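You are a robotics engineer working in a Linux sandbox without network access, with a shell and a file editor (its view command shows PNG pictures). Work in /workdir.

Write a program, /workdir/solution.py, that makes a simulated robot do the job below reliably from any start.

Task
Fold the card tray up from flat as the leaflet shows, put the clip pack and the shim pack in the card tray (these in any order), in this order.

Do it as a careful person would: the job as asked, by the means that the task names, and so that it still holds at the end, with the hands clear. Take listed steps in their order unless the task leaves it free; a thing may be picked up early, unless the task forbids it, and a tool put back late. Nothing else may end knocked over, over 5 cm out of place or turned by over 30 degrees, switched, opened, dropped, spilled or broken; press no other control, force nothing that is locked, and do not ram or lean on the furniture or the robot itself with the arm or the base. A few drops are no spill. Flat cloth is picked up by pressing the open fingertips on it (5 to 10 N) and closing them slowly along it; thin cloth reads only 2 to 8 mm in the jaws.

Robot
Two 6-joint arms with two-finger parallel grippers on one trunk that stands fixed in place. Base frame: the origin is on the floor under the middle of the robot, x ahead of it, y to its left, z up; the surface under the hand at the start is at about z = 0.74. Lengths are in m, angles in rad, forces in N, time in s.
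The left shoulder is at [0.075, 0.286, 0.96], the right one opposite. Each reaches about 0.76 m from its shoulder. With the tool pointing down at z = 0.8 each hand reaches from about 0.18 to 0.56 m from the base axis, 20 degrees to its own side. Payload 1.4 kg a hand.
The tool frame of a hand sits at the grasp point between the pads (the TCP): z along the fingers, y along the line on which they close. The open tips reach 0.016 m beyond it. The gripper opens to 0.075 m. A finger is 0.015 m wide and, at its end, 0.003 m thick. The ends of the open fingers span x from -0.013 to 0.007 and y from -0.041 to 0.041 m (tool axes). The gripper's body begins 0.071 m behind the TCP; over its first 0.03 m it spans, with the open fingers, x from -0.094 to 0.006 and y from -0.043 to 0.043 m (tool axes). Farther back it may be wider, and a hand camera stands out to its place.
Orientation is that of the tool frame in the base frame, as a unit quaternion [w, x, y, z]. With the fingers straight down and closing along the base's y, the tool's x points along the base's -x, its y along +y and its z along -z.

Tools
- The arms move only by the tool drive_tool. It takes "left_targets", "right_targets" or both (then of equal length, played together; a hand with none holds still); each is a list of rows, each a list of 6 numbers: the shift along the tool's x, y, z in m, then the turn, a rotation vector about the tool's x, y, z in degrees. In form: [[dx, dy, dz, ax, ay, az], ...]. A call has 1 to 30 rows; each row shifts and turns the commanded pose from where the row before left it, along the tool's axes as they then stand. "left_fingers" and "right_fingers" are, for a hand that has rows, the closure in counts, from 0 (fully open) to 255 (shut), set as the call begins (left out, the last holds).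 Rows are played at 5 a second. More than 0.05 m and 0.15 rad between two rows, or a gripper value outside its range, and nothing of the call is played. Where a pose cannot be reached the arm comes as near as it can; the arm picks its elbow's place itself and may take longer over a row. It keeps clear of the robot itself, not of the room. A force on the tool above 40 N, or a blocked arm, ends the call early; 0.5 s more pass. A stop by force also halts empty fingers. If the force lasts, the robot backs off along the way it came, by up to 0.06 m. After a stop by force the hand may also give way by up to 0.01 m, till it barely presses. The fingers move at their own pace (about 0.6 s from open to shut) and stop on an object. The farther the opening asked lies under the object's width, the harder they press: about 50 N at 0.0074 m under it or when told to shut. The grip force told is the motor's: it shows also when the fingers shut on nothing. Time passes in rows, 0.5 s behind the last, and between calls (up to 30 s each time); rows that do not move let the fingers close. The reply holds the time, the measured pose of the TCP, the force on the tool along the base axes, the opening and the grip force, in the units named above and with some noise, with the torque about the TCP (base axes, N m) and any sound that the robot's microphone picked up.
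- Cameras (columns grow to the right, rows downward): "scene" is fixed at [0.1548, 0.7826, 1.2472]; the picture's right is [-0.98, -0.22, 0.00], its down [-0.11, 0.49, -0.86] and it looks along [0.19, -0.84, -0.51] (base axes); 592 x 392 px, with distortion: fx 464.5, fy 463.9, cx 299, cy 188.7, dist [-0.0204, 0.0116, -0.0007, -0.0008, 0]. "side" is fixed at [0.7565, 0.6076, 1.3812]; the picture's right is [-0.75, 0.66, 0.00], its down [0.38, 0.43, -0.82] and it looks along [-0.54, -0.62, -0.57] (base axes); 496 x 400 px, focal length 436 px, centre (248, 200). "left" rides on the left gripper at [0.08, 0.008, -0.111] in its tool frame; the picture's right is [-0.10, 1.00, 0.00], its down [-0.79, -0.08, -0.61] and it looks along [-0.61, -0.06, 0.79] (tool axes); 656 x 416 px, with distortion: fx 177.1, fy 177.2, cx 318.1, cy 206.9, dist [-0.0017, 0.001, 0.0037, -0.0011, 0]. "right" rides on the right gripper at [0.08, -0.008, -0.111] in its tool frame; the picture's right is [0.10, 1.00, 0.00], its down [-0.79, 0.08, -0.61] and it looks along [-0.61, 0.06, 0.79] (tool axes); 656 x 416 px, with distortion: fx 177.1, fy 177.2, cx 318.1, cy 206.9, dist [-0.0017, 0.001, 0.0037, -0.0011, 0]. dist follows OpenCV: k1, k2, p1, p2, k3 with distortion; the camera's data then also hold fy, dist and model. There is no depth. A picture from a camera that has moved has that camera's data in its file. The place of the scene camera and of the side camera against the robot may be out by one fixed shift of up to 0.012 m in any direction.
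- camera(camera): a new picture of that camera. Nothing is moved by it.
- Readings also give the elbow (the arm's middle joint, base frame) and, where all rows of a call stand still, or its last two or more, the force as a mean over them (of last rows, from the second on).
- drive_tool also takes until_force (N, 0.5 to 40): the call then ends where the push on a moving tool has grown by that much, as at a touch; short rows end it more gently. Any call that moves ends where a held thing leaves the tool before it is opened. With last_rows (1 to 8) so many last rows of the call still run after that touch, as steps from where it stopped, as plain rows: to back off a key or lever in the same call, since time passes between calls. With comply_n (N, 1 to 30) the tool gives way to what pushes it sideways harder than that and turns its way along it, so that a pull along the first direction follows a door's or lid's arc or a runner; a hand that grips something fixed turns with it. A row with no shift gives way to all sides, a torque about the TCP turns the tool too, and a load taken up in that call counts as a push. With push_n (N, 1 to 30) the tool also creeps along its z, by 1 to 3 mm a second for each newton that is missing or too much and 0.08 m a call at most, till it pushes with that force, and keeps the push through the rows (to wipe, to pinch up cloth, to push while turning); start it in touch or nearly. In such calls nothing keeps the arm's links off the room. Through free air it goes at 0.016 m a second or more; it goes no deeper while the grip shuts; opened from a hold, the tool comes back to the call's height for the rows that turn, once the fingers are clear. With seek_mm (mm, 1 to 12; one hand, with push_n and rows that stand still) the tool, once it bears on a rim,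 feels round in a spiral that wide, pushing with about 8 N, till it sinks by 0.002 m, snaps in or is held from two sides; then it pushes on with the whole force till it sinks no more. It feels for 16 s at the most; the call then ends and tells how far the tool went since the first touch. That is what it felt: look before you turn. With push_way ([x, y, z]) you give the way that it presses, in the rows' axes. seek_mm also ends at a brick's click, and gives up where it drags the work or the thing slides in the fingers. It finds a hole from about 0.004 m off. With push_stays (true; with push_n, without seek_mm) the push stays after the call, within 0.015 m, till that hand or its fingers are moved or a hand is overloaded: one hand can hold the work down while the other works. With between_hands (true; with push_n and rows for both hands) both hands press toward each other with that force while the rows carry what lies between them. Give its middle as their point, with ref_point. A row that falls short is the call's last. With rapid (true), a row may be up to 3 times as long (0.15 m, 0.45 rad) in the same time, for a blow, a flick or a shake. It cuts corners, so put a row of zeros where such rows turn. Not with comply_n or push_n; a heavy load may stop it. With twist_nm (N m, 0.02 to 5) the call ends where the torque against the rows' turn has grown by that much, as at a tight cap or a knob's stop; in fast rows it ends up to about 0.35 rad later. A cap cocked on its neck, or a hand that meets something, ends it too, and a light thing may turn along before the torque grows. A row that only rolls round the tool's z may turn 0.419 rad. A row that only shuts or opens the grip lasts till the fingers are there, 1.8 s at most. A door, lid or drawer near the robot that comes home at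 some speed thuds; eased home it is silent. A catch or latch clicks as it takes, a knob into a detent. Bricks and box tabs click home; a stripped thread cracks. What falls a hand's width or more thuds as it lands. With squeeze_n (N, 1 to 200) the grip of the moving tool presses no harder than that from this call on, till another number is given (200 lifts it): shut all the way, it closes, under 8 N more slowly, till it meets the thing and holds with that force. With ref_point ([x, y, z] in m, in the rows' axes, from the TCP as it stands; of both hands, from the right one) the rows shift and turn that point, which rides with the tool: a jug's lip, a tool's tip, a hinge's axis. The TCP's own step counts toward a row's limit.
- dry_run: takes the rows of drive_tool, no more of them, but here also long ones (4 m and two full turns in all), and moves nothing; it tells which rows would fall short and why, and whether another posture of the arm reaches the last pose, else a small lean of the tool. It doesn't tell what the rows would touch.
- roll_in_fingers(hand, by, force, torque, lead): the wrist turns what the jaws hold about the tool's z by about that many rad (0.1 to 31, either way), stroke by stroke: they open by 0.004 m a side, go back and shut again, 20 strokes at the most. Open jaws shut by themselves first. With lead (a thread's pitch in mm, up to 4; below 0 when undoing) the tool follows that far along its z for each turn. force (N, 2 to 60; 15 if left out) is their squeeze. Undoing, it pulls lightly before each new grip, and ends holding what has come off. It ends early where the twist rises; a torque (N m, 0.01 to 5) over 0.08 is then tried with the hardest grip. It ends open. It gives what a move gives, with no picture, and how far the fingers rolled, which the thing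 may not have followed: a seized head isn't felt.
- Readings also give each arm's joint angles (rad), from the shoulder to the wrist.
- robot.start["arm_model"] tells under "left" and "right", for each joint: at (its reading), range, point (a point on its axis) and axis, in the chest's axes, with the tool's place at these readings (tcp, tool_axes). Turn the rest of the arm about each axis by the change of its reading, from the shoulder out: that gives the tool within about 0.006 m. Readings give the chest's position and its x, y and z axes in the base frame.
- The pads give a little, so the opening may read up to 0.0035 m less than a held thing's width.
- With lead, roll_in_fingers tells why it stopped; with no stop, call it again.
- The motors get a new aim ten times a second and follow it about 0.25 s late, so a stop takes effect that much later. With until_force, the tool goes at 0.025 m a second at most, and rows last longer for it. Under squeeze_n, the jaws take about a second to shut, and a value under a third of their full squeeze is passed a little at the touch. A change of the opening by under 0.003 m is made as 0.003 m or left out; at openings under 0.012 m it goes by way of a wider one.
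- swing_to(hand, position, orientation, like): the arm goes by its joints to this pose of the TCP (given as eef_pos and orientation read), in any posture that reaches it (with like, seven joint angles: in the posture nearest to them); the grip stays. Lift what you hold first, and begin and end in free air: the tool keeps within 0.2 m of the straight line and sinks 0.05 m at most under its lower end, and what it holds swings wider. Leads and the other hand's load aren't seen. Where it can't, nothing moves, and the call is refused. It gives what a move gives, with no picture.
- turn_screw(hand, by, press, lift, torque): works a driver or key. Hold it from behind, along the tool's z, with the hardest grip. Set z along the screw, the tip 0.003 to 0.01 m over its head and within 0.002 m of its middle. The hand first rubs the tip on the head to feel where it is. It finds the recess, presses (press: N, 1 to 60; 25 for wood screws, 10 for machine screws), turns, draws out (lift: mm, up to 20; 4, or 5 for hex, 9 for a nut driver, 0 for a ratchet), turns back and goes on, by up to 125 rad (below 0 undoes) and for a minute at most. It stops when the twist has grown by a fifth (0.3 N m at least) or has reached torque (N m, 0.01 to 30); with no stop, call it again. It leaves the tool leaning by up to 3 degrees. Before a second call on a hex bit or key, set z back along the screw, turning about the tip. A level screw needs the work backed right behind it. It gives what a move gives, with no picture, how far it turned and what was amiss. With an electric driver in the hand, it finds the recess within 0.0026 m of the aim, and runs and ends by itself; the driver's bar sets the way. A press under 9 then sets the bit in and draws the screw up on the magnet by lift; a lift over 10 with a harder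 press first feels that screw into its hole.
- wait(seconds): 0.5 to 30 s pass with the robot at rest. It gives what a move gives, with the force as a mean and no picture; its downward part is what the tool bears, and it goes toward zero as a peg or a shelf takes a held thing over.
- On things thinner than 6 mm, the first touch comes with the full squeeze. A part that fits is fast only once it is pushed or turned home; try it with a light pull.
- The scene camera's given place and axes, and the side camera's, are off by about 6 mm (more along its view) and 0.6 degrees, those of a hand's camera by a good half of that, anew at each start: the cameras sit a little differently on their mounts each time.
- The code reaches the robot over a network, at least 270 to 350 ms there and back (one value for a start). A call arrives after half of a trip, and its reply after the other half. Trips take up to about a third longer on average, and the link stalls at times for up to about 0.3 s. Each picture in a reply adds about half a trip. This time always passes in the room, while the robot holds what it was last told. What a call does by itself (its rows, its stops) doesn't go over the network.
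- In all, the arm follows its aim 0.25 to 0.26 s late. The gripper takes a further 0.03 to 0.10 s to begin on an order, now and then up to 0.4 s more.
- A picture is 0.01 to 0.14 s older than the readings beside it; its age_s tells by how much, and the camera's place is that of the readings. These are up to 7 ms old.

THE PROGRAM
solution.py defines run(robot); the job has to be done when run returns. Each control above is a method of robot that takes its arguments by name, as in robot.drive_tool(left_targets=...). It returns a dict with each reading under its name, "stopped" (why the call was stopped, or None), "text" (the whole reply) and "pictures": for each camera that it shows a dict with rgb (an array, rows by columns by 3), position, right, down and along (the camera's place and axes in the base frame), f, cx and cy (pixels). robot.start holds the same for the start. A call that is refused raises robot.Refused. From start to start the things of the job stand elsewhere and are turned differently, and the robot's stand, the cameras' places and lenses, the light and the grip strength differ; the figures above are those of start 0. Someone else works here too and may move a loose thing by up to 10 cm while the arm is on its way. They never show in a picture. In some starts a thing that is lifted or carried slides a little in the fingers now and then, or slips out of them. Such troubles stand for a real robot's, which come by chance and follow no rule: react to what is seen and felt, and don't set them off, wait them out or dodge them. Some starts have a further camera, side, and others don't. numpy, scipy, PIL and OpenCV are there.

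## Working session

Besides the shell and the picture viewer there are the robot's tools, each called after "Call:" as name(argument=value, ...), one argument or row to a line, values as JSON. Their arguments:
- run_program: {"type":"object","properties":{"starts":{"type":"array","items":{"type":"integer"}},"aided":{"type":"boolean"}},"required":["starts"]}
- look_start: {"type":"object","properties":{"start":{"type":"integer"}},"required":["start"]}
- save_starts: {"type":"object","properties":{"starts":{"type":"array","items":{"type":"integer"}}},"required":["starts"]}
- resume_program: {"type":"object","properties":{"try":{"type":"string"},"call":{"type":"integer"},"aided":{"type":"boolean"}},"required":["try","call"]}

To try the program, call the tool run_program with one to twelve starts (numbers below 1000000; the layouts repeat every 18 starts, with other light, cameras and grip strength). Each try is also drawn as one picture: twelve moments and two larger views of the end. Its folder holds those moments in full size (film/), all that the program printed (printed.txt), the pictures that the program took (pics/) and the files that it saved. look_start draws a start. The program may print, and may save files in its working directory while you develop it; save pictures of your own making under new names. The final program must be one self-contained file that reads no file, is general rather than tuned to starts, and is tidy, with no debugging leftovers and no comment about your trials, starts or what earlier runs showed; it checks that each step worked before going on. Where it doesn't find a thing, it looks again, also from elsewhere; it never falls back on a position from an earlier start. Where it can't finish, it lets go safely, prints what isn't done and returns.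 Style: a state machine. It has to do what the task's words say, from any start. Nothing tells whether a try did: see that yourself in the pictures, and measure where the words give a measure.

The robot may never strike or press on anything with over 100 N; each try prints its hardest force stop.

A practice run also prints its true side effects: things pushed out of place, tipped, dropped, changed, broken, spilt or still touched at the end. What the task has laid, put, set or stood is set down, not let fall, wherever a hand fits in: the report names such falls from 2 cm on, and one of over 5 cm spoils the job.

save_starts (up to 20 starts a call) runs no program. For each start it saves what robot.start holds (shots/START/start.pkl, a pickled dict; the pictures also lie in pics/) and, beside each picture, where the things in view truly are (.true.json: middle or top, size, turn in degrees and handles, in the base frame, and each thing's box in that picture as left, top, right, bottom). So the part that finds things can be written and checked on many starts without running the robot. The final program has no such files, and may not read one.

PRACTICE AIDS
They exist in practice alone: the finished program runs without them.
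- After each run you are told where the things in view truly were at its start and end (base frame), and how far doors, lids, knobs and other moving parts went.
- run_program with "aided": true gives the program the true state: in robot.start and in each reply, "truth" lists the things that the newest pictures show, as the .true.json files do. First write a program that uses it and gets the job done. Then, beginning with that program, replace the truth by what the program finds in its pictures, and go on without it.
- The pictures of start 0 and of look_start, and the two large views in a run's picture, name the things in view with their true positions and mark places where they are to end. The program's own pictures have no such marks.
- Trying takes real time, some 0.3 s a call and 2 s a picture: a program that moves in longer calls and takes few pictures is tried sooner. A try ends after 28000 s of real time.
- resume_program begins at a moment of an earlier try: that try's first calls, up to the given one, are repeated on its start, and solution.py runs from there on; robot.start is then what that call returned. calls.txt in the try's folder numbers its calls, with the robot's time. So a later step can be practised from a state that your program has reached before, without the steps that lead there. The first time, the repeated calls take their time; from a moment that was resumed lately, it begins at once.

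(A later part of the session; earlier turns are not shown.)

```bash
cd /workdir && ls && wc -l src/*.py && cat mk.sh && cat src/lib.py
```

```text
__pycache__
an1.py
an2.py
an3.py
an4.py
an5.py
an6.py
an7.py
an8.py
an9.py
dump.py
mk.sh
mont.py
pics
rect0.py
rect1.py
res2.pkl
runs
scan1.py
shots
sim.py
solution.py
src
start0
summ.py
tm.npy
top.py
txt.py
v
  131 src/ctl.py
   12 src/d1.py
   24 src/d2.py
   17 src/d3.py
   18 src/e1.py
   13 src/e10.py
    9 src/e11.py
    8 src/e12.py
   20 src/e13.py
   10 src/e14.py
    7 src/e15.py
   21 src/e2.py
   16 src/e3.py
   21 src/e4.py
    4 src/e5.py
    3 src/e6.py
    2 src/e7.py
   14 src/e8.py
   10 src/e9.py
   10 src/hull.py
  105 src/lib.py
   99 src/ops.py
   75 src/vis.py
  649 total
#!/bin/bash
# usage: mk.sh exp [rundir mark]
cd /workdir; python3 - "$@" <<'P'
import sys,pickle,base64,zlib,numpy as np
s=''.join(open(f'src/{n}.py').read() for n in ['lib','vis','ctl','ops'])
enc=lambda o:'pickle.loads(__import__("zlib").decompress(__import__("base64").b64decode(%r)))'%base64.b64encode(zlib.compress(pickle.dumps(o)))
s+='PRINT=%s.astype(np.float32)/150\n'%enc(np.clip(np.load('tm.npy')*150,0,255).astype(np.uint8))
st=None
if len(sys.argv)>2:
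    import glob;r=glob.glob('runs/%s_*'%sys.argv[2])[0];st=pickle.load(open(r+'/states.pkl','rb'))[sys.argv[3]];print('resume',r,'call',st['n'])
s+='STATE=%s\n'%enc(st)
s+=open(f'src/{sys.argv[1]}.py').read();open('solution.py','w').write(s);compile(s,'s','exec')
P
import numpy as np, cv2, pickle, time
from scipy.spatial.transform import Rotation as Ro
from scipy.optimize import least_squares
np.set_printoptions(precision=4, suppress=True, linewidth=200)
HANDS=('left','right')
def pose(R=np.eye(3),p=(0,0,0)):
    T=np.eye(4);T[:3,:3]=R;T[:3,3]=p;return T
def rot(v): return Ro.from_rotvec(v).as_matrix()
def logr(R): return Ro.from_matrix(R).as_rotvec()
def Rx(d): return rot([np.radians(d),0,0])
def Ry(d): return rot([0,np.radians(d),0])
def Rz(d): return rot([0,0,np.radians(d)])
def inv(T): return pose(T[:3,:3].T,-T[:3,:3].T@T[:3,3])
def app(T,P): return np.asarray(P,float)@T[:3,:3].T+T[:3,3]
def qpose(p,q): return pose(Ro.from_quat([q[1],q[2],q[3],q[0]]).as_matrix(),p)
def quat(T):
    x,y,z,w=Ro.from_matrix(T[:3,:3]).as_quat();return [float(w),float(x),float(y),float(z)]
def ortho(R):
    u,s,v=np.linalg.svd(R);return u@v
DOWN=np.diag([-1.,1,-1])
def blend(A,B,s): return pose(A[:3,:3]@rot(s*logr(A[:3,:3].T@B[:3,:3])),A[:3,3]+s*(B[:3,3]-A[:3,3]))
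J6=[0,1,3,4,5,6]
class Kin:
    def __init__(s,m,chest):
        s.at=np.array(m['at'])[J6];s.rng=np.array(m['range'])[J6]
        s.pt=np.array(m['point'])[J6]+chest;a=np.array(m['axis'])[J6];s.ax=a/np.linalg.norm(a,axis=1)[:,None]
        s.T0=pose(ortho(np.array(m['tool_axes']).T),np.array(m['tcp'])+chest)
        s.K=[np.cross(np.eye(3),a) for a in s.ax]
    def chain(s,q):
        T=np.eye(4);A=np.zeros((6,3));P=np.zeros((6,3));E=np.eye(4)
        for i in range(6):
            A[i]=T[:3,:3]@s.ax[i];P[i]=T[:3,:3]@s.pt[i]+T[:3,3]
            d=q[i]-s.at[i];R=np.eye(3)+np.sin(d)*s.K[i]+(1-np.cos(d))*s.K[i]@s.K[i]
            E[:3,:3]=R;E[:3,3]=s.pt[i]-R@s.pt[i];T=T@E
        return T@s.T0,A,P
    def fk(s,q): return s.chain(q)[0]
    def jac(s,q):
        T,A,P=s.chain(q);return T,np.vstack([np.cross(A,T[:3,3]-P).T,A.T])
    def ik(s,G,q,margin=0.0,n=60):
        q=np.array(q,float)
        for _ in range(n):
            T,J=s.jac(q);e=np.r_[G[:3,3]-T[:3,3],logr(G[:3,:3]@T[:3,:3].T)]
            w=np.array([1,1,1,.2,.2,.2]);e=e*w;J=J*w[:,None]
            if np.linalg.norm(e)<2e-5: break
            dq=np.linalg.solve(J.T@J+1e-5*np.eye(6),J.T@e);dq*=min(1,.4/np.abs(dq).max())
            q=np.clip(q+dq,s.rng[:,0]+margin,s.rng[:,1]-margin)
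        return q,np.linalg.norm(e)
def campose(c): return pose(ortho(np.array([c['right'],c['down'],c['along']]).T),c['position'])
def project(c,Q):
    z=np.maximum(Q[...,2],1e-3);x=Q[...,0]/z;y=Q[...,1]/z;k1,k2,p1,p2,k3=c.get('dist',np.zeros(5));r=np.minimum(x*x+y*y,9)
    s=1+r*(k1+r*(k2+r*k3))
    return np.stack([c['f']*(x*s+2*p1*x*y+p2*(r+2*x*x))+c['cx'],c.get('fy',c['f'])*(y*s+p1*(r+2*y*y)+2*p2*x*y)+c['cy']],-1)
class Rig:
    def __init__(s,robot,model=None):
        s.robot=robot;s.r=robot.start;s.log=[];s.n=0
        s.model=model or robot.start['arm_model']
        s.kin={h:Kin(s.model[h],np.array([0,0,.96])) for h in HANDS}
        s.cmd={h:s.read(h) for h in HANDS};s.truth=robot.start.get('truth')
    def read(s,h): return qpose(s.r[h+'_eef_pos'],s.r[h+'_orientation'])
    def q(s,h): return np.array(s.r[h+'_joint angles'])[J6]
    def force(s,h): return np.array(s.r.get(h+'_mean force',s.r[h+'_ft_force']))
    def took(s,r,kind):
        s.r=r;s.n+=1;s.truth=r.get('truth')
        s.log.append(dict(kind=kind,n=s.n,r={k:v for k,v in r.items() if k!='pictures'},cmd={h:s.cmd[h].copy() for h in HANDS}))
        if r['stopped']: print('STOP',s.n,r['stopped'])
        for l in r['text'].split('\n'):
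            if not l.startswith(('t:','left_','right_','chest')) and 'joints allow' not in l and l.strip() and not (r['stopped'] and r['stopped'] in l): print('  !',s.n,l[:200])
        for h in HANDS:
            if r['stopped'] or h+' hand out of reach' in r['text']: s.lost(h)
        return r
    def lost(s,h): s.cmd[h]=s.read(h)
    def swing(s,h,T):
        r=s.robot.swing_to(hand=h,position=[float(x) for x in T[:3,3]],orientation=quat(T));s.cmd[h]=T.copy();return s.took(r,'swing')
    def cam(s,name):
        r=s.robot.camera(camera=name);c=r['pictures'][name];s.n+=1;s.truth=r.get('truth')
        s.log.append(dict(kind='cam',n=s.n,name=name,c=c,r={k:v for k,v in s.r.items() if k!='pictures'},truth=s.truth,cmd={h:s.cmd[h].copy() for h in HANDS}))
        return c
    def play(s,paths,fingers={},**kw):
        n=max(len(p) for p in paths.values())
        for i in range(0,n,30):
            a={}
            for h,p in paths.items():
                rows=[]
                for k in range(i,min(n,i+30)):
                    T=p[min(k,len(p)-1)];D=inv(s.cmd[h])@T
                    rows.append([float(x) for x in np.r_[D[:3,3],np.degrees(logr(D[:3,:3]))]]);s.cmd[h]=T.copy()
                a[h+'_targets']=rows
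                if h in fingers and i==0: a[h+'_fingers']=int(fingers[h])
            r=s.took(s.robot.drive_tool(**a,**kw),'drive')
            if r['stopped'] or 'out of reach' in r['text']: break
        return r
    def line(s,A,ways,step=.03,turn=.12):
        out=[]
        for B in ways:
            n=int(np.ceil(max(np.linalg.norm(B[:3,3]-A[:3,3])/step,np.linalg.norm(logr(A[:3,:3].T@B[:3,:3]))/turn,1e-6)))
            out+=[blend(A,B,(k+1)/n) for k in range(n)];A=B
        return out
    def go(s,h,ways,step=.03,f=None,still=0,**kw):
        if isinstance(ways,np.ndarray): ways=[ways]
        p=s.line(s.cmd[h],ways,step);return s.play({h:p+[p[-1]]*still},{} if f is None else {h:f},**kw)
    def save(s): pickle.dump(dict(log=s.log,model=s.model,start={k:v for k,v in s.robot.start.items()}),open('log.pkl','wb'))
    def things(s): return {t['name']:t for t in s.truth or []}
    def angles(s):
        sh={'right':'R','left':'L','front':'f','back':'b','ear':'E','outer':'O','inner':'I','wall':'','top':'T'}
        return ' '.join(sorted(''.join(sh[w] for w in n.split()[2:])+'=%.0f'%t['now'] for n,t in s.things().items() if 'now' in t and abs(t['now'])>0.4))
```

```bash
cd /workdir && cat src/ctl.py
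```

```text
LAG=np.array([.005,.023,.015,.015,.013,.012]);KP=np.array([80,80,80,10,10,10.])
PRI=np.r_[[.02,.025,.025,.03,.03,.04],[.003]*3,[.02]*3,[.005]*3,[.012]*3,[.004,.006,.012],[.004,.002,.002,.003,.003,.003]]
NP=len(PRI);TOP=.743
def twist(A,B): return np.r_[B[:3,3]-A[:3,3],logr(B[:3,:3]@A[:3,:3].T)]
def L1(v): return '('+' '.join('%.1f'%x for x in v)+')'
class Abort(Exception): pass
class Bot(Rig):
    def lost(s,h):
        if s.r['stopped'] and ('(%s hand)'%h not in s.r['stopped']) and 'hand)' in s.r['stopped']: return
        s.sync(h)
        if not s.r['stopped'] or 'held thing' not in s.r['stopped']: raise Abort('lost '+h)
    def sync(s,h): s.cmd[h]=s.read(h);s.goal[h]=s.now(h);s.qd[h]=s.qm(h);s.F[h]=np.zeros(6);s.sg[h]=np.zeros(6)
    def __init__(s,robot,state=None):
        super().__init__(robot,state and state['model'])
        s.x=np.zeros(3+2*NP);s.P=np.diag(np.r_[.02,.02,.1,PRI,PRI]**2)
        s.mount={h:np.zeros(6) for h in HANDS};s.tips={h:[] for h in HANDS};s.goal={};s.qd={h:s.q(h) for h in HANDS};s.sg={h:np.zeros(6) for h in HANDS}
        s.bias={h:np.zeros(6) for h in HANDS};s.F={h:np.zeros(6) for h in HANDS};s.flip=1;s.states={};s.lag={h:np.array([.85*LAG,-.85*LAG]) for h in HANDS}
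        if state: s.__dict__.update(state)
        else: s.goal={h:s.read(h) for h in HANDS}
    def mark(s,name):
        import copy
        s.states[name]=copy.deepcopy({k:getattr(s,k) for k in s.__dict__ if k not in('robot','r','log','kin','states','truth')});print('MARK',name,s.n)
        pickle.dump(s.states,open('states.pkl','wb'))
    def par(s,h,x=None): i=3+NP*HANDS.index(h);return (s.x if x is None else x)[i:i+NP]
    def qm(s,h): return s.kin[h].ik(s.read(h),s.q(h),-.1)[0]
    def load(s,h):
        q=s.qm(h);return s.kin[h].ik(s.cmd[h],q,-.1)[0]-q
    def true(s,h,q,x=None,sg=0):
        p=s.par(h,x);k=s.kin[h];_,ax,pt=k.chain(q)
        com=np.array([(pt[2]+pt[1])/2,(pt[3]+pt[2])/2,pt[5]]);W=np.array([1.5,1.2,1.3])[:,None]*[0,0,-9.8]
        dq=p[:6]+p[21:27]*sg
        for j in(1,2,3): dq[j]+=p[17+j]*ax[j]@np.cross(com[j-1:]-pt[j],W[j-1:]).sum(0)
        T=k.fk(q+dq)@pose(rot(p[9:12]),p[6:9]);R=rot(p[15:18]);o=np.array([.35,0,.8])
        return pose(R,p[12:15]+o-R@o)@T
    def tray(s,x=None):
        x=s.x if x is None else x;return pose(rot([0,0,x[2]]),[x[0],x[1],TOP])
    def now(s,h): return s.true(h,s.qm(h),sg=np.tanh(s.load(h)/.005))
    def here(s,h): return inv(s.tray())@s.now(h)
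    def look(s,h,flat=False,update=True,tips=False,mask=None):
        c=s.cam(h);X=inv(campose(c))@s.read(h)
        if tips:
            t=tips_seen(c,X,s.r[h+'_grip_width'])
            if t: s.tips[h]+=t;s.mount[h]=mount_fix(c,X,s.tips[h])
        X=X@pose(rot(s.mount[h][3:]),s.mount[h][:3]);q=s.qm(h);sg=np.tanh(s.load(h)/.005)
        f=lambda x:X@inv(s.true(h,q,x,sg))@s.tray(x)
        T0=f(s.x);T=T0@pose(Rz(-90*s.flip))
        if flat: T,cc,H=align(c,T,BLANK,1,[12,12,8,8,5,5,3,2])
        T,cc,H=align(c,T,PRINT,2,[2,1.5,1] if flat else [6,4,4,2,2,1.5,1],top=1.5,prior=(.01,.04),mask=mask)
        G=np.kron(np.eye(2),Rz(-90*s.flip));H=G@H@G.T;T=T@pose(Rz(90*s.flip));c['T']=T;c['X']=X
        d=lambda A:(lambda D:np.r_[D[:3,3],logr(D[:3,:3])])(inv(T0)@A)
        z=d(T);e=(inv(T)@X)[:3,3]-(inv(T0)@X)[:3,3]
        print('look',h,s.n,'cc %.2f'%cc,'tip moves',(e*1000).round(1),np.degrees(z[3:]).round(1))
        if update and cc>.7:
            J=np.array([d(f(s.x+1e-5*u))/1e-5 for u in np.eye(len(s.x))]).T
            Rm=np.linalg.inv(H)+np.diag(np.r_[[.0005]*3,[.003]*3]**2)
            K=s.P@J.T@np.linalg.inv(J@s.P@J.T+Rm);s.x=s.x+K@z;s.P=s.P-K@J@s.P
        return c
    def loosen(s,a=.004): s.P[:3,:3]+=np.diag([a,a,a*8])**2
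    def solve(s,h,T,q):
        for _ in range(3):
            G=s.kin[h].fk(q)@inv(s.true(h,q))@T;q,e=s.kin[h].ik(G,q,.03)
        if e>.004: raise Abort('UNREACH %s %.4f %s'%(h,e,q.round(2)))
        return q
    def cmds(s,h,path,F=None):
        out=[];F0=np.r_[s.F[h],0,0,0][:6];F=F0 if F is None else np.array(F,float)
        for i,T in enumerate(path):
            q=s.solve(h,T,s.qd[h]);s.sg[h]=np.clip(s.sg[h]+(q-s.qd[h])/.003,-1,1);s.qd[h]=q
            f=F0+(F-F0)*min(1,(i+1)/min(len(path),4))
            out.append(s.kin[h].fk(np.clip(q+np.abs(s.sg[h])*np.where(s.sg[h]>0,*s.lag[h])+s.kin[h].jac(q)[1].T@f/KP,*s.kin[h].rng.T)))
        s.goal[h]=path[-1];s.F[h]=F
        return s.line(s.cmd[h],out,.049,.145)
    def move(s,ways,step=.025,f={},F={},still=0,turn=.1,at=(0,0,.016),free=False,**kw):
        "ways, forces in the tray's frame"
        Tr=s.tray();P={}
        for h,w in ways.items():
            w=[w] if isinstance(w,np.ndarray) else w
            W=None
            if h in F:
                W=Tr[:3,:3]@np.array(F[h],float);W=np.r_[W,np.cross(Tr[:3,:3]@w[-1][:3,:3]@np.array(at),W)]
            p=s.cmds(h,s.line(s.goal[h],[Tr@T for T in w],step,turn),W);P[h]=p+[p[-1]]*still
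        r=s.play(P,f,**kw)
        if free:
            for h in ways:
                e=np.clip(s.qd[h]-s.qm(h),-.04,.04)
                for i,d in enumerate((1,-1)): s.lag[h][i]+=.6*e*(s.sg[h]*d>.9)
        return r
    def err(s,h): return twist(s.goal[h],s.now(h))
    def settle(s,h,tol=.001,n=3):
        for i in range(n):
            e=s.err(h)
            if np.linalg.norm(e[:3])<tol: break
            qm=s.qm(h);l=s.load(h);d=-np.linalg.solve(s.kin[h].jac(qm)[1],e);s.qd[h]=qm+d
            big=np.abs(d)>.0015;sg=np.sign(d)
            l=np.where(big,sg*np.maximum(l*sg,.8*LAG),l);s.sg[h]=np.where(big,sg,s.sg[h])
            s.play({h:s.line(s.cmd[h],[s.kin[h].fk(qm+d*big+l)],.049,.145)})
        return s.err(h)
    def say(s,tag,*hs):
        t=s.things().get('card tray',{})
        print(tag,s.n,*['%s p%s e%s r%s F%s w%.1f/%.0f'%(h[0],L1(1000*app(s.here(h),[0,0,.016])),L1(1000*s.tray()[:3,:3].T@s.err(h)[:3]),L1(57.3*s.tray()[:3,:3].T@s.err(h)[3:]),L1(s.tray()[:3,:3].T@s.force(h)),1000*s.r[h+'_grip_width'],s.r[h+'_gripper_force']) for h in hs],'|',s.angles(),*([(*np.round(np.array(t['centre'])*1000).astype(int).tolist(),int(t['yaw']),t['tilt'])] if t else []))
BLANK=blank_template(1)
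def tool(p,yaw=0,rx=0,ry=0,at=(0,0,.016)):
    "tip at p (mm, tray frame); rx, ry: lean about the tray's X, Y"
    R=Ry(ry)@Rx(rx)@Rz(yaw)@DOWN;return pose(R,np.array(p)/1000-R@np.array(at))
def calibrate(g):
    t=g.things()['card tray'];yaw=t['yaw'];g.flip=1 if yaw<0 else -1
    g.x[:3]=[*t['centre'][:2],np.radians(yaw+90*g.flip)]
    g.move({h:inv(g.tray())@pose(Rz(-sg*20)@DOWN,[.3,sg*.3,.92]) for h,sg in(('left',1),('right',-1))},step=.04)
    for h,sg in(('left',1),('right',-1)):
        home=inv(g.tray())@g.goal[h]
        for p,yaw,rx,ry in[((30,30,90),-20,0,-15),((0,20,40),-80,-10,-10),((-30,60,30),-70,0,-30),((50,40,30),10,-15,0),((20,-10,50),-40,-25,-10)]:
            g.move({h:tool((p[0],sg*p[1],p[2]),sg*yaw,sg*rx,ry)},f={h:0},step=.035);g.look(h,flat=True,tips=True);g.say('cal',h)
        g.move({h:home},step=.04)
    print(g.mount)
SG={'left':1,'right':-1}
def drag(g,x,y,yaw):
    both=lambda f:{h:f(SG[h]) for h in HANDS}
    g.move(both(lambda s:[tool((0,s*130,60),-s*45),tool((0,s*130,8),-s*45)]),f=both(lambda s:0))
    g.move(both(lambda s:tool((0,s*130,-1),-s*45)),F=both(lambda s:(0,0,-5)),step=.003);g.say('press','left','right')
    A=g.tray();a={h:g.here(h) for h in HANDS};D=inv(A)@pose(Rz(yaw),[x,y,TOP]);d=D[:2,3]/np.linalg.norm(D[:2,3])
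    g.move(both(lambda s:D@tool((0,s*130,-1),-s*45)),F=both(lambda s:(*d*1.5,-5)),step=.01);g.say('dragged','left','right')
    g.move(both(lambda s:D@tool((0,s*130,-1),-s*45)),F=both(lambda s:(0,0,-5)),still=1)
    p=[app(g.now(h),[0,0,.016]) for h in HANDS];p0=[app(A@a[h],[0,0,.016]) for h in HANDS]
    ang=lambda p:np.arctan2(*(p[0]-p[1])[1::-1]);g.x[2]+=ang(p)-ang(p0);g.x[:2]+=(np.mean(p,0)-np.mean(p0,0))[:2];g.loosen(.1)
    g.move(both(lambda s:[tool((0,s*130,10),-s*45),tool((0,s*130,60),-s*45,0,0)]),F=both(lambda s:(0,0,0)),step=.015)
    for h in HANDS: g.look(h,flat=True)
    print(g.x[:3])
def run(robot):
    g=Bot(robot,STATE)
    try: job(g)
    except Abort as e: print('ABORT',e)
    finally: g.mark('end');g.save()
```

```bash
cd /workdir && cat src/ops.py
```

```text
V=0
def track(g):
    t=g.things().get('card tray')
    if not t: return
    e=g.things().get('card tray left outer wall'),g.things().get('card tray right outer wall');yaw=np.radians(t['yaw'])
    if all(e):
        d=np.subtract(e[0]['pivot'],e[1]['pivot']);yaw+=(np.arctan2(d[1],d[0])-yaw+np.pi/2)%np.pi-np.pi/2
    p=np.r_[t['centre'][:2],yaw]
    if hasattr(g,'tp'): g.x[:3]+=p-g.tp
    g.tp=p
def hold(g,h,x,y,yaw=0,lean=15,P=17,ry=-10):
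    s=SG[h];T=lambda z:tool((x,y,z),-s*yaw,-s*lean,ry)
    g.move({h:[T(85),T(8)]},f={h:255},squeeze_n=200)
    g.move({h:T(-1)},F={h:(0,0,-4)},step=.003);g.move({h:T(-1)},F={h:(0,0,-P)},still=1)
def unhold(g,h,z=85):
    T=inv(g.tray())@g.goal[h];g.move({h:pose(p=[0,0,.004])@T},F={h:(0,0,0)},step=.001);g.move({h:pose(p=[0,0,z/1000])@T},step=.02)
class Crease:
    def __init__(s,h,out,p,yaw,lean):
        s.h=h;s.C=pose(Rz(out),np.array(p)/1000);s.yaw=yaw;s.lean=lean
    def fin(s,w): return np.array((.004,np.sign(s.yaw)*w/2000,.016))
    def T(s,x,z,a,w): return s.C@tool((x,0,z),s.yaw,np.interp(a,[0,42],s.lean),-a,s.fin(w))
    def go(s,g,x,z,a,w,P=None,wp=None,**kw):
        F={} if P is None else {s.h:(0,0,-P)};g.move({s.h:s.T(x,z,a,w)},F=F,at=s.fin(w if wp is None else wp),**kw)
    def tip(s,g,w): return 1000*app(inv(s.C)@g.here(s.h),s.fin(w))[[0,2]]
def longwall(h,side,Y=70,lean=None):
    s=SG[h];return Crease(h,90-90*side,(66.5*side,s*Y,0),-90*s*side,-s*side*np.array(lean or((10,0) if side>0 else(10,30))))
def pinch(g,c,top=42,d=7,P=24,S=18,z0=40,wait=6,L=62):
    h=c.h;W=lambda:1000*g.r[h+'_grip_width']+2
    g.move({h:[c.T(-d,z0,8,75),c.T(-d,20,-3,75),c.T(-d,8,-3,75)]},f={h:0})
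    c.go(g,-d,-1,-3,75,4,0,step=.003);c.go(g,-d,-1,-3,75,P,30,still=1)
    c.go(g,-d,-1,-3,75,f={h:255},squeeze_n=S,still=1);V and g.say('pinch',h)
    x=min(0,L-W());a=0
    for b in np.linspace(0,top,4)[1:]:
        if W()<L-8: break
        a=b;c.go(g,x,-1,a,W(),np.interp(a,[15,42],[P,17]),turn=.04,f={h:255},squeeze_n=S+a/100);V and g.say('lift%d'%a,h)
    ok=W()>L-12
    if wait and ok: g.took(g.robot.wait(seconds=wait),'wait')
    c.go(g,x,1,a,W(),0,f={h:0},still=2);c.go(g,x-6,30,max(8,a*.6),75,step=.015);track(g);g.say('off',h)
    return ok
def straddle(g,c,rest,over=35,P=6):
    h=c.h;L=61.5;H=L*np.sin(np.radians(rest));W=lambda:1000*g.r[h+'_grip_width'];w0=L*np.cos(np.radians(rest))
    x=w0/2-37.5;g.move({h:[c.T(x,H+15,-2,75),c.T(x,8,-2,75)]},f={h:0});c.go(g,x,-1,-2,75,P,0,step=.003)
    for w in np.linspace(w0,0,5)[:-1]:
        t=max(np.radians(rest),np.arctan2(H,max(w,H*.7)));z=L*np.sin(t)-H
        c.go(g,L*np.cos(t)-w/2 if w>H*.7 else z/np.tan(t)+w/2,z-1,0,0,P,f={h:255*(1-w/75)},squeeze_n=50,step=.005,still=1);g.say('w%d'%w,h)
    c.go(g,5,z,0,0,P,f={h:255},squeeze_n=50,step=.006,still=2);g.say('shut',h)
    x,z=c.tip(g,W());t=np.radians(np.arange(20,91.));t=t[np.argmin(abs((L*np.sin(t)-z)/np.tan(t)-max(W()-2.4,0)))];x0=z/np.tan(t);print('theta',np.degrees(t))
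    R=lambda a:c.go(g,x0*np.cos(a)-z*np.sin(a),x0*np.sin(a)+z*np.cos(a),np.degrees(a),W(),P+3 if a>0 else 1,turn=.06,step=.006,still=2,f={h:255},squeeze_n=50+a)
    R(0.001);R(np.radians(over));g.say('over',h);R(0);g.say('back',h)
    c.go(g,18,z,0,0,0,f={h:60},step=.007,still=2);c.go(g,25,75,5,0,step=.02);track(g);g.say('up',h)
def angle(g,side):
    t=[t for n,t in g.things().items() if n in('card tray front wall','card tray back wall') and side*app(inv(g.tray()),t['centre'])[0]>0]
    return t[0]['now']
def ear(g,h,side,lean=40,z=24):
    t=14 if side<0 else 5;s=SG[h];P=lambda v,u,t=0,z=z:tool((side*v,s*u,z),-s*90,-s*lean,side*t)
    g.move({h:P(112,149,t,85)},f={h:255},squeeze_n=200,step=.03,still=1,free=True)
    g.move({h:P(112,149,t)},step=.02,still=1,free=True)
    g.move({h:[P(55,150,t),P(36,148,t),P(24,139,t),P(22,122,t/2)]},step=.012);g.say('ear',h)
    g.move({h:[P(24,92),P(34,72,-10),P(49,66,-15)]},step=.012,still=2);g.say('ear',h)
    g.move({h:[P(28,85,-5),P(23,112),P(23,130,0,50),P(24,140,0,85)]},step=.013,still=1,free=True)
def endc(h,X=-10,lean=0):
    s=SG[h];return Crease(h,90*s,(X,s*178,0),-90*s,(-s*lean,-s*lean))
def plough(g,c):
    h=c.h;T=lambda u,z,l,w=0:c.T(u-178,z,-l,w)
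    g.move({h:T(255,45,48)},f={h:255},squeeze_n=200,still=1,free=True)
    g.move({h:[T(252,8,48)]});g.move({h:T(252,0,48)},F={h:(0,0,-2)},step=.004)
    g.move({h:T(224,0,48)},step=.008)
    for p in[(202,24),(178,58),(146,84),(110,98)]:
        g.move({h:T(*p,48)},F={h:(0,0,0)},step=.012);g.say('pl',h)
def roll(g,c,pts):
    h=c.h;T=lambda u,z,l,w=0:c.T(u-178,z,-l,w)
    for u,z,l,w,Fu,Fz in pts:
        g.move({h:T(u,z,l,w)},f={h:255*(1-w/75)},F={h:(0,SG[h]*Fu,Fz)},at=c.fin(w),step=.008,turn=.06,still=1);g.say('roll',h)
def flatten(g,h,side,Y=55,lean=22,r=47,top=150,M=.62):
    s=SG[h];P=lambda v,z:tool((side*v,s*Y,z),-s*90,-s*lean)
    A=lambda a:P(66.5+r*np.cos(np.radians(a))+4*np.sin(np.radians(a)),r*np.sin(np.radians(a))-1.5*np.cos(np.radians(a))-1.5)
    N=lambda a:M/r*1000*np.clip((a-64)/60,0,1)*np.array([-side*np.sin(np.radians(a)),0,np.cos(np.radians(a))])*[.6,1,1]
    g.move({h:P(118,85)},f={h:255},squeeze_n=200,step=.03,still=1,free=True)
    g.move({h:[P(118,40),P(100,42)]},step=.015)
    for a in(90,115,top): g.move({h:A(a)},F={h:N(a)},step=.006,still=1)
    g.say('fl',h)
    g.took(g.robot.wait(seconds=3),'wait')
    g.move({h:[A(115)]},F={h:N(90)},step=.01);g.move({h:[A(90),P(90,50),P(95,85)]},F={h:(0,0,0)},step=.012)
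def nudge(g,h,side,Y=62,lean=25,v=54):
    s=SG[h];P=lambda v,z:tool((side*v,s*Y,z),-s*90,-s*lean)
    g.move({h:P(108,85)},f={h:255},squeeze_n=200,step=.03,still=1,free=True)
    g.move({h:[P(108,42),P(v,42)]},step=.012,still=2);g.say('nudge',h)
    g.move({h:[P(92,45),P(95,85)]},step=.015)
def pinch2(g,c,top=26,P=24,S=14):
    h=c.h;W=lambda:1000*g.r[h+'_grip_width']+2
    g.move({h:c.T(-3,70,0,75)},f={h:0},still=1,free=True);g.move({h:c.T(-3,10,-3,75)})
    c.go(g,-3,-1,-3,75,3,0,step=.003);c.go(g,-26,-1,-3,75,3,0,step=.005,still=1);g.say('edge',h)
    c.go(g,-18,-1,-3,75,P,30,still=1)
    c.go(g,-18,-1,-3,75,f={h:255},squeeze_n=S,still=1);g.say('pinch',h)
    x=59.5-W()
    for a in np.linspace(0,top,4)[1:]:
        c.go(g,x,-1,a,W(),np.interp(a,[15,42],[P,17]),turn=.04,f={h:255},squeeze_n=S+a/100);g.say('lift%d'%a,h)
    g.took(g.robot.wait(seconds=4),'wait')
    c.go(g,x+3,1,a,W(),0,f={h:0},still=2);c.go(g,x+6,30,max(8,a*.6),75,step=.015);track(g);g.say('off',h)
```

```bash
cd /workdir && cat src/e13.py src/e14.py src/e15.py src/e9.py src/hull.py sim.py mont.py; cat src/vis.py
```

```text
def job(g):
    h='left';o='right'
    g.move({'left':tool((0,160,90),-90,-25)},f={'left':0},still=2);track(g);g.look('left')
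    for side,x in((-1,14),(1,-25)):
        hold(g,o,x,-52,ry=-10 if side<0 else -17);flatten(g,h,side,62)
        if side<0: unhold(g,o,10)
    g.mark('flat')
    for h,o in(('left','right'),('right','left')):
        if h=='right': hold(g,o,0,SG[o]*30,P=17)
        for side in(1,-1): ear(g,h,side)
        unhold(g,o);track(g)
        g.move({o:tool((0,SG[o]*160,90),-SG[o]*90,-SG[o]*25)},f={o:0},still=2);g.look(o)
    g.mark('ears')
    h='left';o='right';c=endc(h)
    hold(g,o,-15,-60,P=17)
    pinch(g,c,top=30,L=59.5,z0=70,wait=4);g.mark('pinched')
    plough(g,c);g.mark('ploughed')
    roll(g,c,[(98,102,50,30,0,0),(76,98,48,62,-2,-2),(58,76,35,66,-1,-5)]);g.cam(o);g.mark('r1')
    roll(g,c,[(57,52,22,60,1,-6),(68,32,10,46,2,-5)]);g.cam(o);g.mark('r2')
    roll(g,c,[(86,22,3,26,0,-3),(102,22,0,0,0,-2)]);g.cam('side');g.cam(o);g.mark('r3')
def job(g):
    h='left';o='right';c=endc(h)
    hold(g,o,-15,-60)
    for side in(1,-1): nudge(g,h,side)
    g.mark('nudged')
    pinch2(g,c);g.mark('pinched')
    plough(g,c);g.mark('ploughed')
    roll(g,c,[(98,102,50,30,0,0),(77,99,48,62,-2,-2),(60,78,35,68,-1,-4)]);g.mark('r1')
    roll(g,c,[(58,54,22,63,1,-6),(68,32,10,49,2,-5)]);g.mark('r2')
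    roll(g,c,[(86,18,3,28,0,-3),(102,14,0,0,0,-2)]);g.took(g.robot.wait(seconds=5),'wait');g.say('wait',h);g.mark('r3')
def job(g):
    h='left';o='right';c=endc(h)
    g.took(g.robot.wait(seconds=5),'wait');g.say('wait',h)
    roll(g,c,[(86,30,0,30,0,0),(86,10,0,30,0,-4),(100,10,0,0,0,-2)]);g.cam(o)
    g.took(g.robot.wait(seconds=5),'wait');g.say('wait',h)
    roll(g,c,[(100,10,0,0,0,-10)]);g.cam(o);g.mark('r4')
    roll(g,c,[(90,12,0,30,0,0),(90,80,0,30,0,0)]);g.cam(o);g.cam(h)
def job(g):
    side=1;h='left'
    g.move({h:inv(g.tray())@g.goal[h]},F={h:(0,0,0)},f={h:0},still=2);g.move({h:pose(p=[0,0,.03])@inv(g.tray())@g.goal[h]});track(g)
    for k in range(3):
        if pinch(g,longwall('left',side),z0=40): break
    g.mark('p%d'%side)
    for k in range(2):
        r=angle(g,side) if g.truth else 20+40*k
        if r<58: straddle(g,longwall('left',side,65,(17,17)),r)
    g.mark('w%d'%side);g.cam('side');g.cam('left')
def hull(w,n=5):
    t=np.linspace(0,1,n);P=[]
    def box(a,b):
        for s in t:
            (x0,x1,y0,y1,z)=np.array(a)+(np.array(b)-a)*s
            P.extend((x,y,z) for x in np.linspace(x0,x1,5) for y in np.linspace(y0,y1,3))
    for s in(1,-1):
        box((3,7,s*w/2,s*(w/2+3),16),(-90,7,s*w/2,s*(w/2+20),-55));box((-98,7,s*w/2,s*(w/2+30),-58),(-98,7,s*w/2,s*(w/2+30),-72))
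    box((-94,6,-43,43,-71),(-94,6,-43,43,-101));box((-75,30,-45,45,-101),(-50,30,-35,35,-170));box((55,98,-22,22,-98),(55,105,-22,22,-150))
    return np.array(P)/1000
import sys,pickle,numpy as np
from scipy.spatial import cKDTree
exec(open('solution.py').read());exec(open('src/hull.py').read())
S=pickle.load(open('shots/6/start.pkl','rb'));S['truth']=[]
class Fake:
    start=S;Refused=Exception
    def wait(s,**k): return g.r
g=Bot(Fake(),STATE);g.r=dict(S,text='',stopped=None);W={h:75 for h in HANDS};rec={h:[] for h in HANDS};last={h:(g.goal[h],g.qd[h]) for h in HANDS}
so=Bot.solve
def solve(s,h,T,q):
    try: q=so(s,h,T,q)
    except Abort as e: print('   ',s.n+1,e);sys.exit()
    rec[h].append((T,q));return q
def arm(h,T,q):
    _,A,P=g.kin[h].chain(q);return np.array([P[2]+(P[3]-P[2])*t for t in np.linspace(0,1,8)]+[(P[3]+P[4])/2,P[4],P[5]])
def play(s,paths,fingers={},**kw):
    for h,f in fingers.items(): W[h]=75*(1-f/255) if kw.get("squeeze_n",200)>25 else 62
    m=dict(jl=9,jc=9,body=9,table=9,hh=9)
    for h,p in paths.items():
        q=last[h][1]
        for T in p:
            q,e=g.kin[h].ik(T,q);r=g.kin[h].rng;m['jc']=min(m['jc'],np.minimum(q-r[:,0],r[:,1]-q).min());P=app(T,hull(W[h]));m['body']=min(m['body'],np.maximum(P[:,0]-.155,P[:,2]-.91).min())
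        s.cmd[h]=p[-1]
    for k in range(max(len(r) for r in rec.values())):
        C={}
        for h in HANDS:
            if k<len(rec[h]):
                last[h]=T,q=rec[h][k];r=g.kin[h].rng;m['jl']=min(m['jl'],np.minimum(q-r[:,0],r[:,1]-q).min());H=hull(W[h]);m['table']=min(m['table'],app(T,H[H[:,2]<-.01])[:,2].min()-.743)
            T,q=last[h];C[h]=(app(T,hull(W[h])),arm(h,T,q))
        d=lambda a,b:cKDTree(a).query(b)[0].min();(a,b),(c,e)=C.values()
        m['hh']=min(m['hh'],d(a,c),d(a,e)-.04,d(b,c)-.04,d(b,e)-.08)
    for h in HANDS:
        rec[h].clear();T=g.kin[h].fk(last[h][1]);s.r[h+'_eef_pos']=T[:3,3];s.r[h+'_orientation']=quat(T);s.r[h+'_joint angles']=np.insert(last[h][1],2,0);s.r[h+'_grip_width']=W[h]/1000
    s.n+=1;bad=m['jl']<.08 or m['jc']<.02 or m['body']<.01 or m['table']<.008 or m['hh']<.015
    if bad or '-v' in sys.argv: print(s.n,'BAD' if bad else '',list(paths),' '.join('%s %.3f'%x for x in m.items()))
    return s.r
Bot.solve=solve;Bot.play=play;Bot.look=Bot.cam=Bot.mark=Bot.save=lambda *a,**k:None;Bot.say=lambda s,t,*a:print('  ',t,s.n) if '-v' in sys.argv else None;Bot.took=lambda *a:None
job(g);print('done',g.n)
import sys,glob,pickle,cv2,numpy as np
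# mont.py run n1,n2.. [scale] [crop x0,y0,x1,y1]
r=glob.glob('runs/%s_*'%sys.argv[1])[0];d=pickle.load(open(r+'/log.pkl','rb'))
C=[e for e in d['log'] if e['kind']=='cam']
if sys.argv[2].startswith('-'): C=C[int(sys.argv[2]):]
elif ':' in sys.argv[2]: a,b=map(int,sys.argv[2].split(':'));C=[e for e in C if a<=e['n']<=b]
elif sys.argv[2]!='all': C=[e for e in C if str(e['n']) in sys.argv[2].split(',')]
sc=float(sys.argv[3]) if len(sys.argv)>3 else 1
ims=[]
for e in C:
    im=np.zeros((416,656,3),np.uint8);a=e['c']['rgb'][:416,:656,::-1];im[:a.shape[0],:a.shape[1]]=a
    if len(sys.argv)>4: x0,y0,x1,y1=map(int,sys.argv[4].split(','));im=im[y0:y1,x0:x1]
    im=cv2.resize(im,None,fx=sc,fy=sc,interpolation=cv2.INTER_CUBIC if sc>1 else cv2.INTER_AREA);cv2.putText(im,'%d %s'%(e['n'],e['name']),(3,15),0,.55,(0,255,255),1);ims.append(im)
k=max(1,min(len(ims),1990//ims[0].shape[1]))
if len(ims)==4 and k==3:k=2
while len(ims)%k: ims.append(ims[0]*0)
cv2.imwrite('v/a.png',np.vstack([np.hstack(ims[i:i+k]) for i in range(0,len(ims),k)]))
OUT=[(0,128),(104.8,128),(104.8,126.3),(141.5,123),(165.5,110.6),(165.5,73),(163,70),(105,70),(105,67.7),(171.3,67.7),(171.3,64.2),(237.3,61),(237.3,0)]
def blank_template(s=1,W=260,H=150):
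    k=8;im=np.ones(((2*H*s+1)*k,(2*W*s+1)*k),np.float32)
    def px(P): return np.round((np.array(P,float)+[W,H])*s*k+(k-1)/2).astype(np.int32)
    for a in(1,-1):
        for b in(1,-1):
            cv2.fillPoly(im,[px(np.array([(0,0)]+OUT)*[a,b])],0)
    for a in(1,-1):
        for b in(1,-1):
            cv2.fillPoly(im,[px(np.array([(98.7,21.3),(103.3,21.3),(103.3,49),(98.7,49)])*[a,b])],1)
    P=[(a*(79.2+6*np.cos(t)),b*(46.4+6*np.sin(t))) for a,b,ts in[(1,1,1),(-1,1,-1),(-1,-1,1),(1,-1,-1)] for t in np.linspace(0,np.pi/2,6)[::ts]]
    cv2.polylines(im,[px(P)],True,1,int(1.6*s*k))
    return cv2.resize(im,(2*W*s+1,2*H*s+1),interpolation=cv2.INTER_AREA)
def noncard(c):
    if 'nc' not in c:
        f=c['rgb'].astype(np.float32)+2
        x=(f[...,0]-f[...,2])/(f[...,0]+f[...,2]);lum=f.mean(2)
        xs=cv2.GaussianBlur(x,(0,0),1.5);ls=cv2.GaussianBlur(lum,(0,0),1.5)
        m=(xs>.13)&(ls>60)&(f[...,2]>.35*f[...,1]);x0=np.median(x[m]) if m.any() else .2;l0=np.median(lum[m]) if m.any() else 120
        c['nc']=np.clip((x0-x)/.22,-.3,2).astype(np.float32)
        dark=cv2.morphologyEx(((xs<x0*.5)&(ls<.72*l0)).astype(np.uint8),cv2.MORPH_OPEN,np.ones((7,7),np.uint8))
        c['ok']=1-cv2.dilate(dark,np.ones((9,9),np.uint8)).astype(np.float32)
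        thick=cv2.morphologyEx((xs<x0*.5).astype(np.uint8),cv2.MORPH_OPEN,np.ones((11,11),np.uint8))
        c['ok2']=np.minimum(c['ok'],1-cv2.dilate(thick,np.ones((7,7),np.uint8)))
    return c['nc']
def rectify(c,T,U,V,img):
    m=project(c,app(T,np.stack([U,V,0*U],-1))).astype(np.float32)
    return [cv2.remap(i,m[...,0],m[...,1],cv2.INTER_LINEAR) for i in img]
def align(c,T,tm,s,sigs,mask=None,key='ok',prior=(.02,.1),top=1.):
    "T: tray top in camera frame"
    H,W=tm.shape;U,V=np.meshgrid((np.arange(W)-(W-1)/2)/s/1000,(np.arange(H)-(H-1)/2)/s/1000)
    nc=np.minimum(noncard(c),top)
    for sg in sigs:
        a,ok=rectify(c,T,U,V,[nc,c[key]]);ok=(ok>.99).astype(np.float32)
        if mask is not None: ok=ok*mask
        B=lambda x:cv2.GaussianBlur(x,(0,0),sg*s)
        w=B(ok);A=B(a*ok)/(w+1e-4);M=B(tm*ok)/(w+1e-4)
        gy,gx=np.gradient((A+M)/2,1/s/1000);C=inv(T)[:3,3]
        st=max(1,int(sg*s/1.5));sel=np.zeros_like(ok,bool);sel[::st,::st]=1;sel&=(w>.8)&(ok>0)
        u,v,gx,gy=U[sel],V[sel],gx[sel],gy[sel];gz=(gx*(u-C[0])+gy*(v-C[1]))/C[2]
        J=np.stack([gx,gy,gz,gz*v,-gz*u,gy*u-gx*v,-M[sel],-1+0*u,-u,-v],1);e=(M-A)[sel]
        wt=np.ones(len(e))/(1+((u-C[0])**2+(v-C[1])**2+C[2]**2)/.15**2)
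        w2=wt
        for _ in range(3):
            Hs=(J.T*w2)@J/.1**2/10+np.diag([prior[0]**-2]*3+[prior[1]**-2]*3+[10,10,1,1]);x=np.linalg.solve(Hs,(J.T*w2)@e/.1**2/10)
            w2=wt/(1+((e-J@x)/.15)**2)
        T=T@pose(rot(x[3:6]),x[:3])
    cc=np.corrcoef(A[sel],M[sel])[0,1] if sel.sum()>20 else 0
    return T,cc,Hs[:6,:6]
def find_tip(c,guess,up):
    "pixel of a dark finger's end near guess; up: unit pixel direction along the finger"
    k=4;side=np.array([-up[1],up[0]]);a,b=np.meshgrid(np.arange(-20*k,20*k+1)/k,np.arange(-18*k,26*k+1)/k)
    m=(guess+a[...,None]*side-b[...,None]*up).astype(np.float32)
    im=cv2.remap(c['rgb'].astype(np.float32).mean(2),m[...,0],m[...,1],cv2.INTER_CUBIC)
    lo=np.percentile(im[-6*k:],8);hi=np.median(im[:20*k])
    if hi<lo*1.5: return None
    n,lab=cv2.connectedComponents((im<(lo+hi)/2).astype(np.uint8))
    cnt=np.bincount(lab[-1],minlength=n);cnt[0]=0
    if cnt.max()==0: return None
    M=lab==cnt.argmax();top=np.nonzero(M.sum(1)>=1.5*k)[0][0]
    if top<2: return None
    r=M[top+2*k:top+5*k]
    if not 3*k<r.sum(1).mean()<10*k: return None
    return guess+a[0][np.nonzero(r)[1]].mean()*side-b[top,0]*up
def tips_seen(c,X,width,T=(.006,.0017,.0155)):
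    out=[]
    for sg in(1,-1):
        P=np.array([T[0],sg*(width/2+T[1]),T[2]]);g=project(c,app(X,P));up=g-project(c,app(X,P-[.003,0,.01]));up/=np.linalg.norm(up)
        p=find_tip(c,g,up)
        if p is None: return None
        out.append((P,p))
    return out
def mount_fix(c,X,seen):
    f=lambda x:np.r_[np.concatenate([project(c,app(X@pose(rot(x[3:]),x[:3]),P))-p for P,p in seen])/.3,x[:3]/.003,x[3:]/.006]
    return least_squares(f,np.zeros(6),x_scale=.003).x
```

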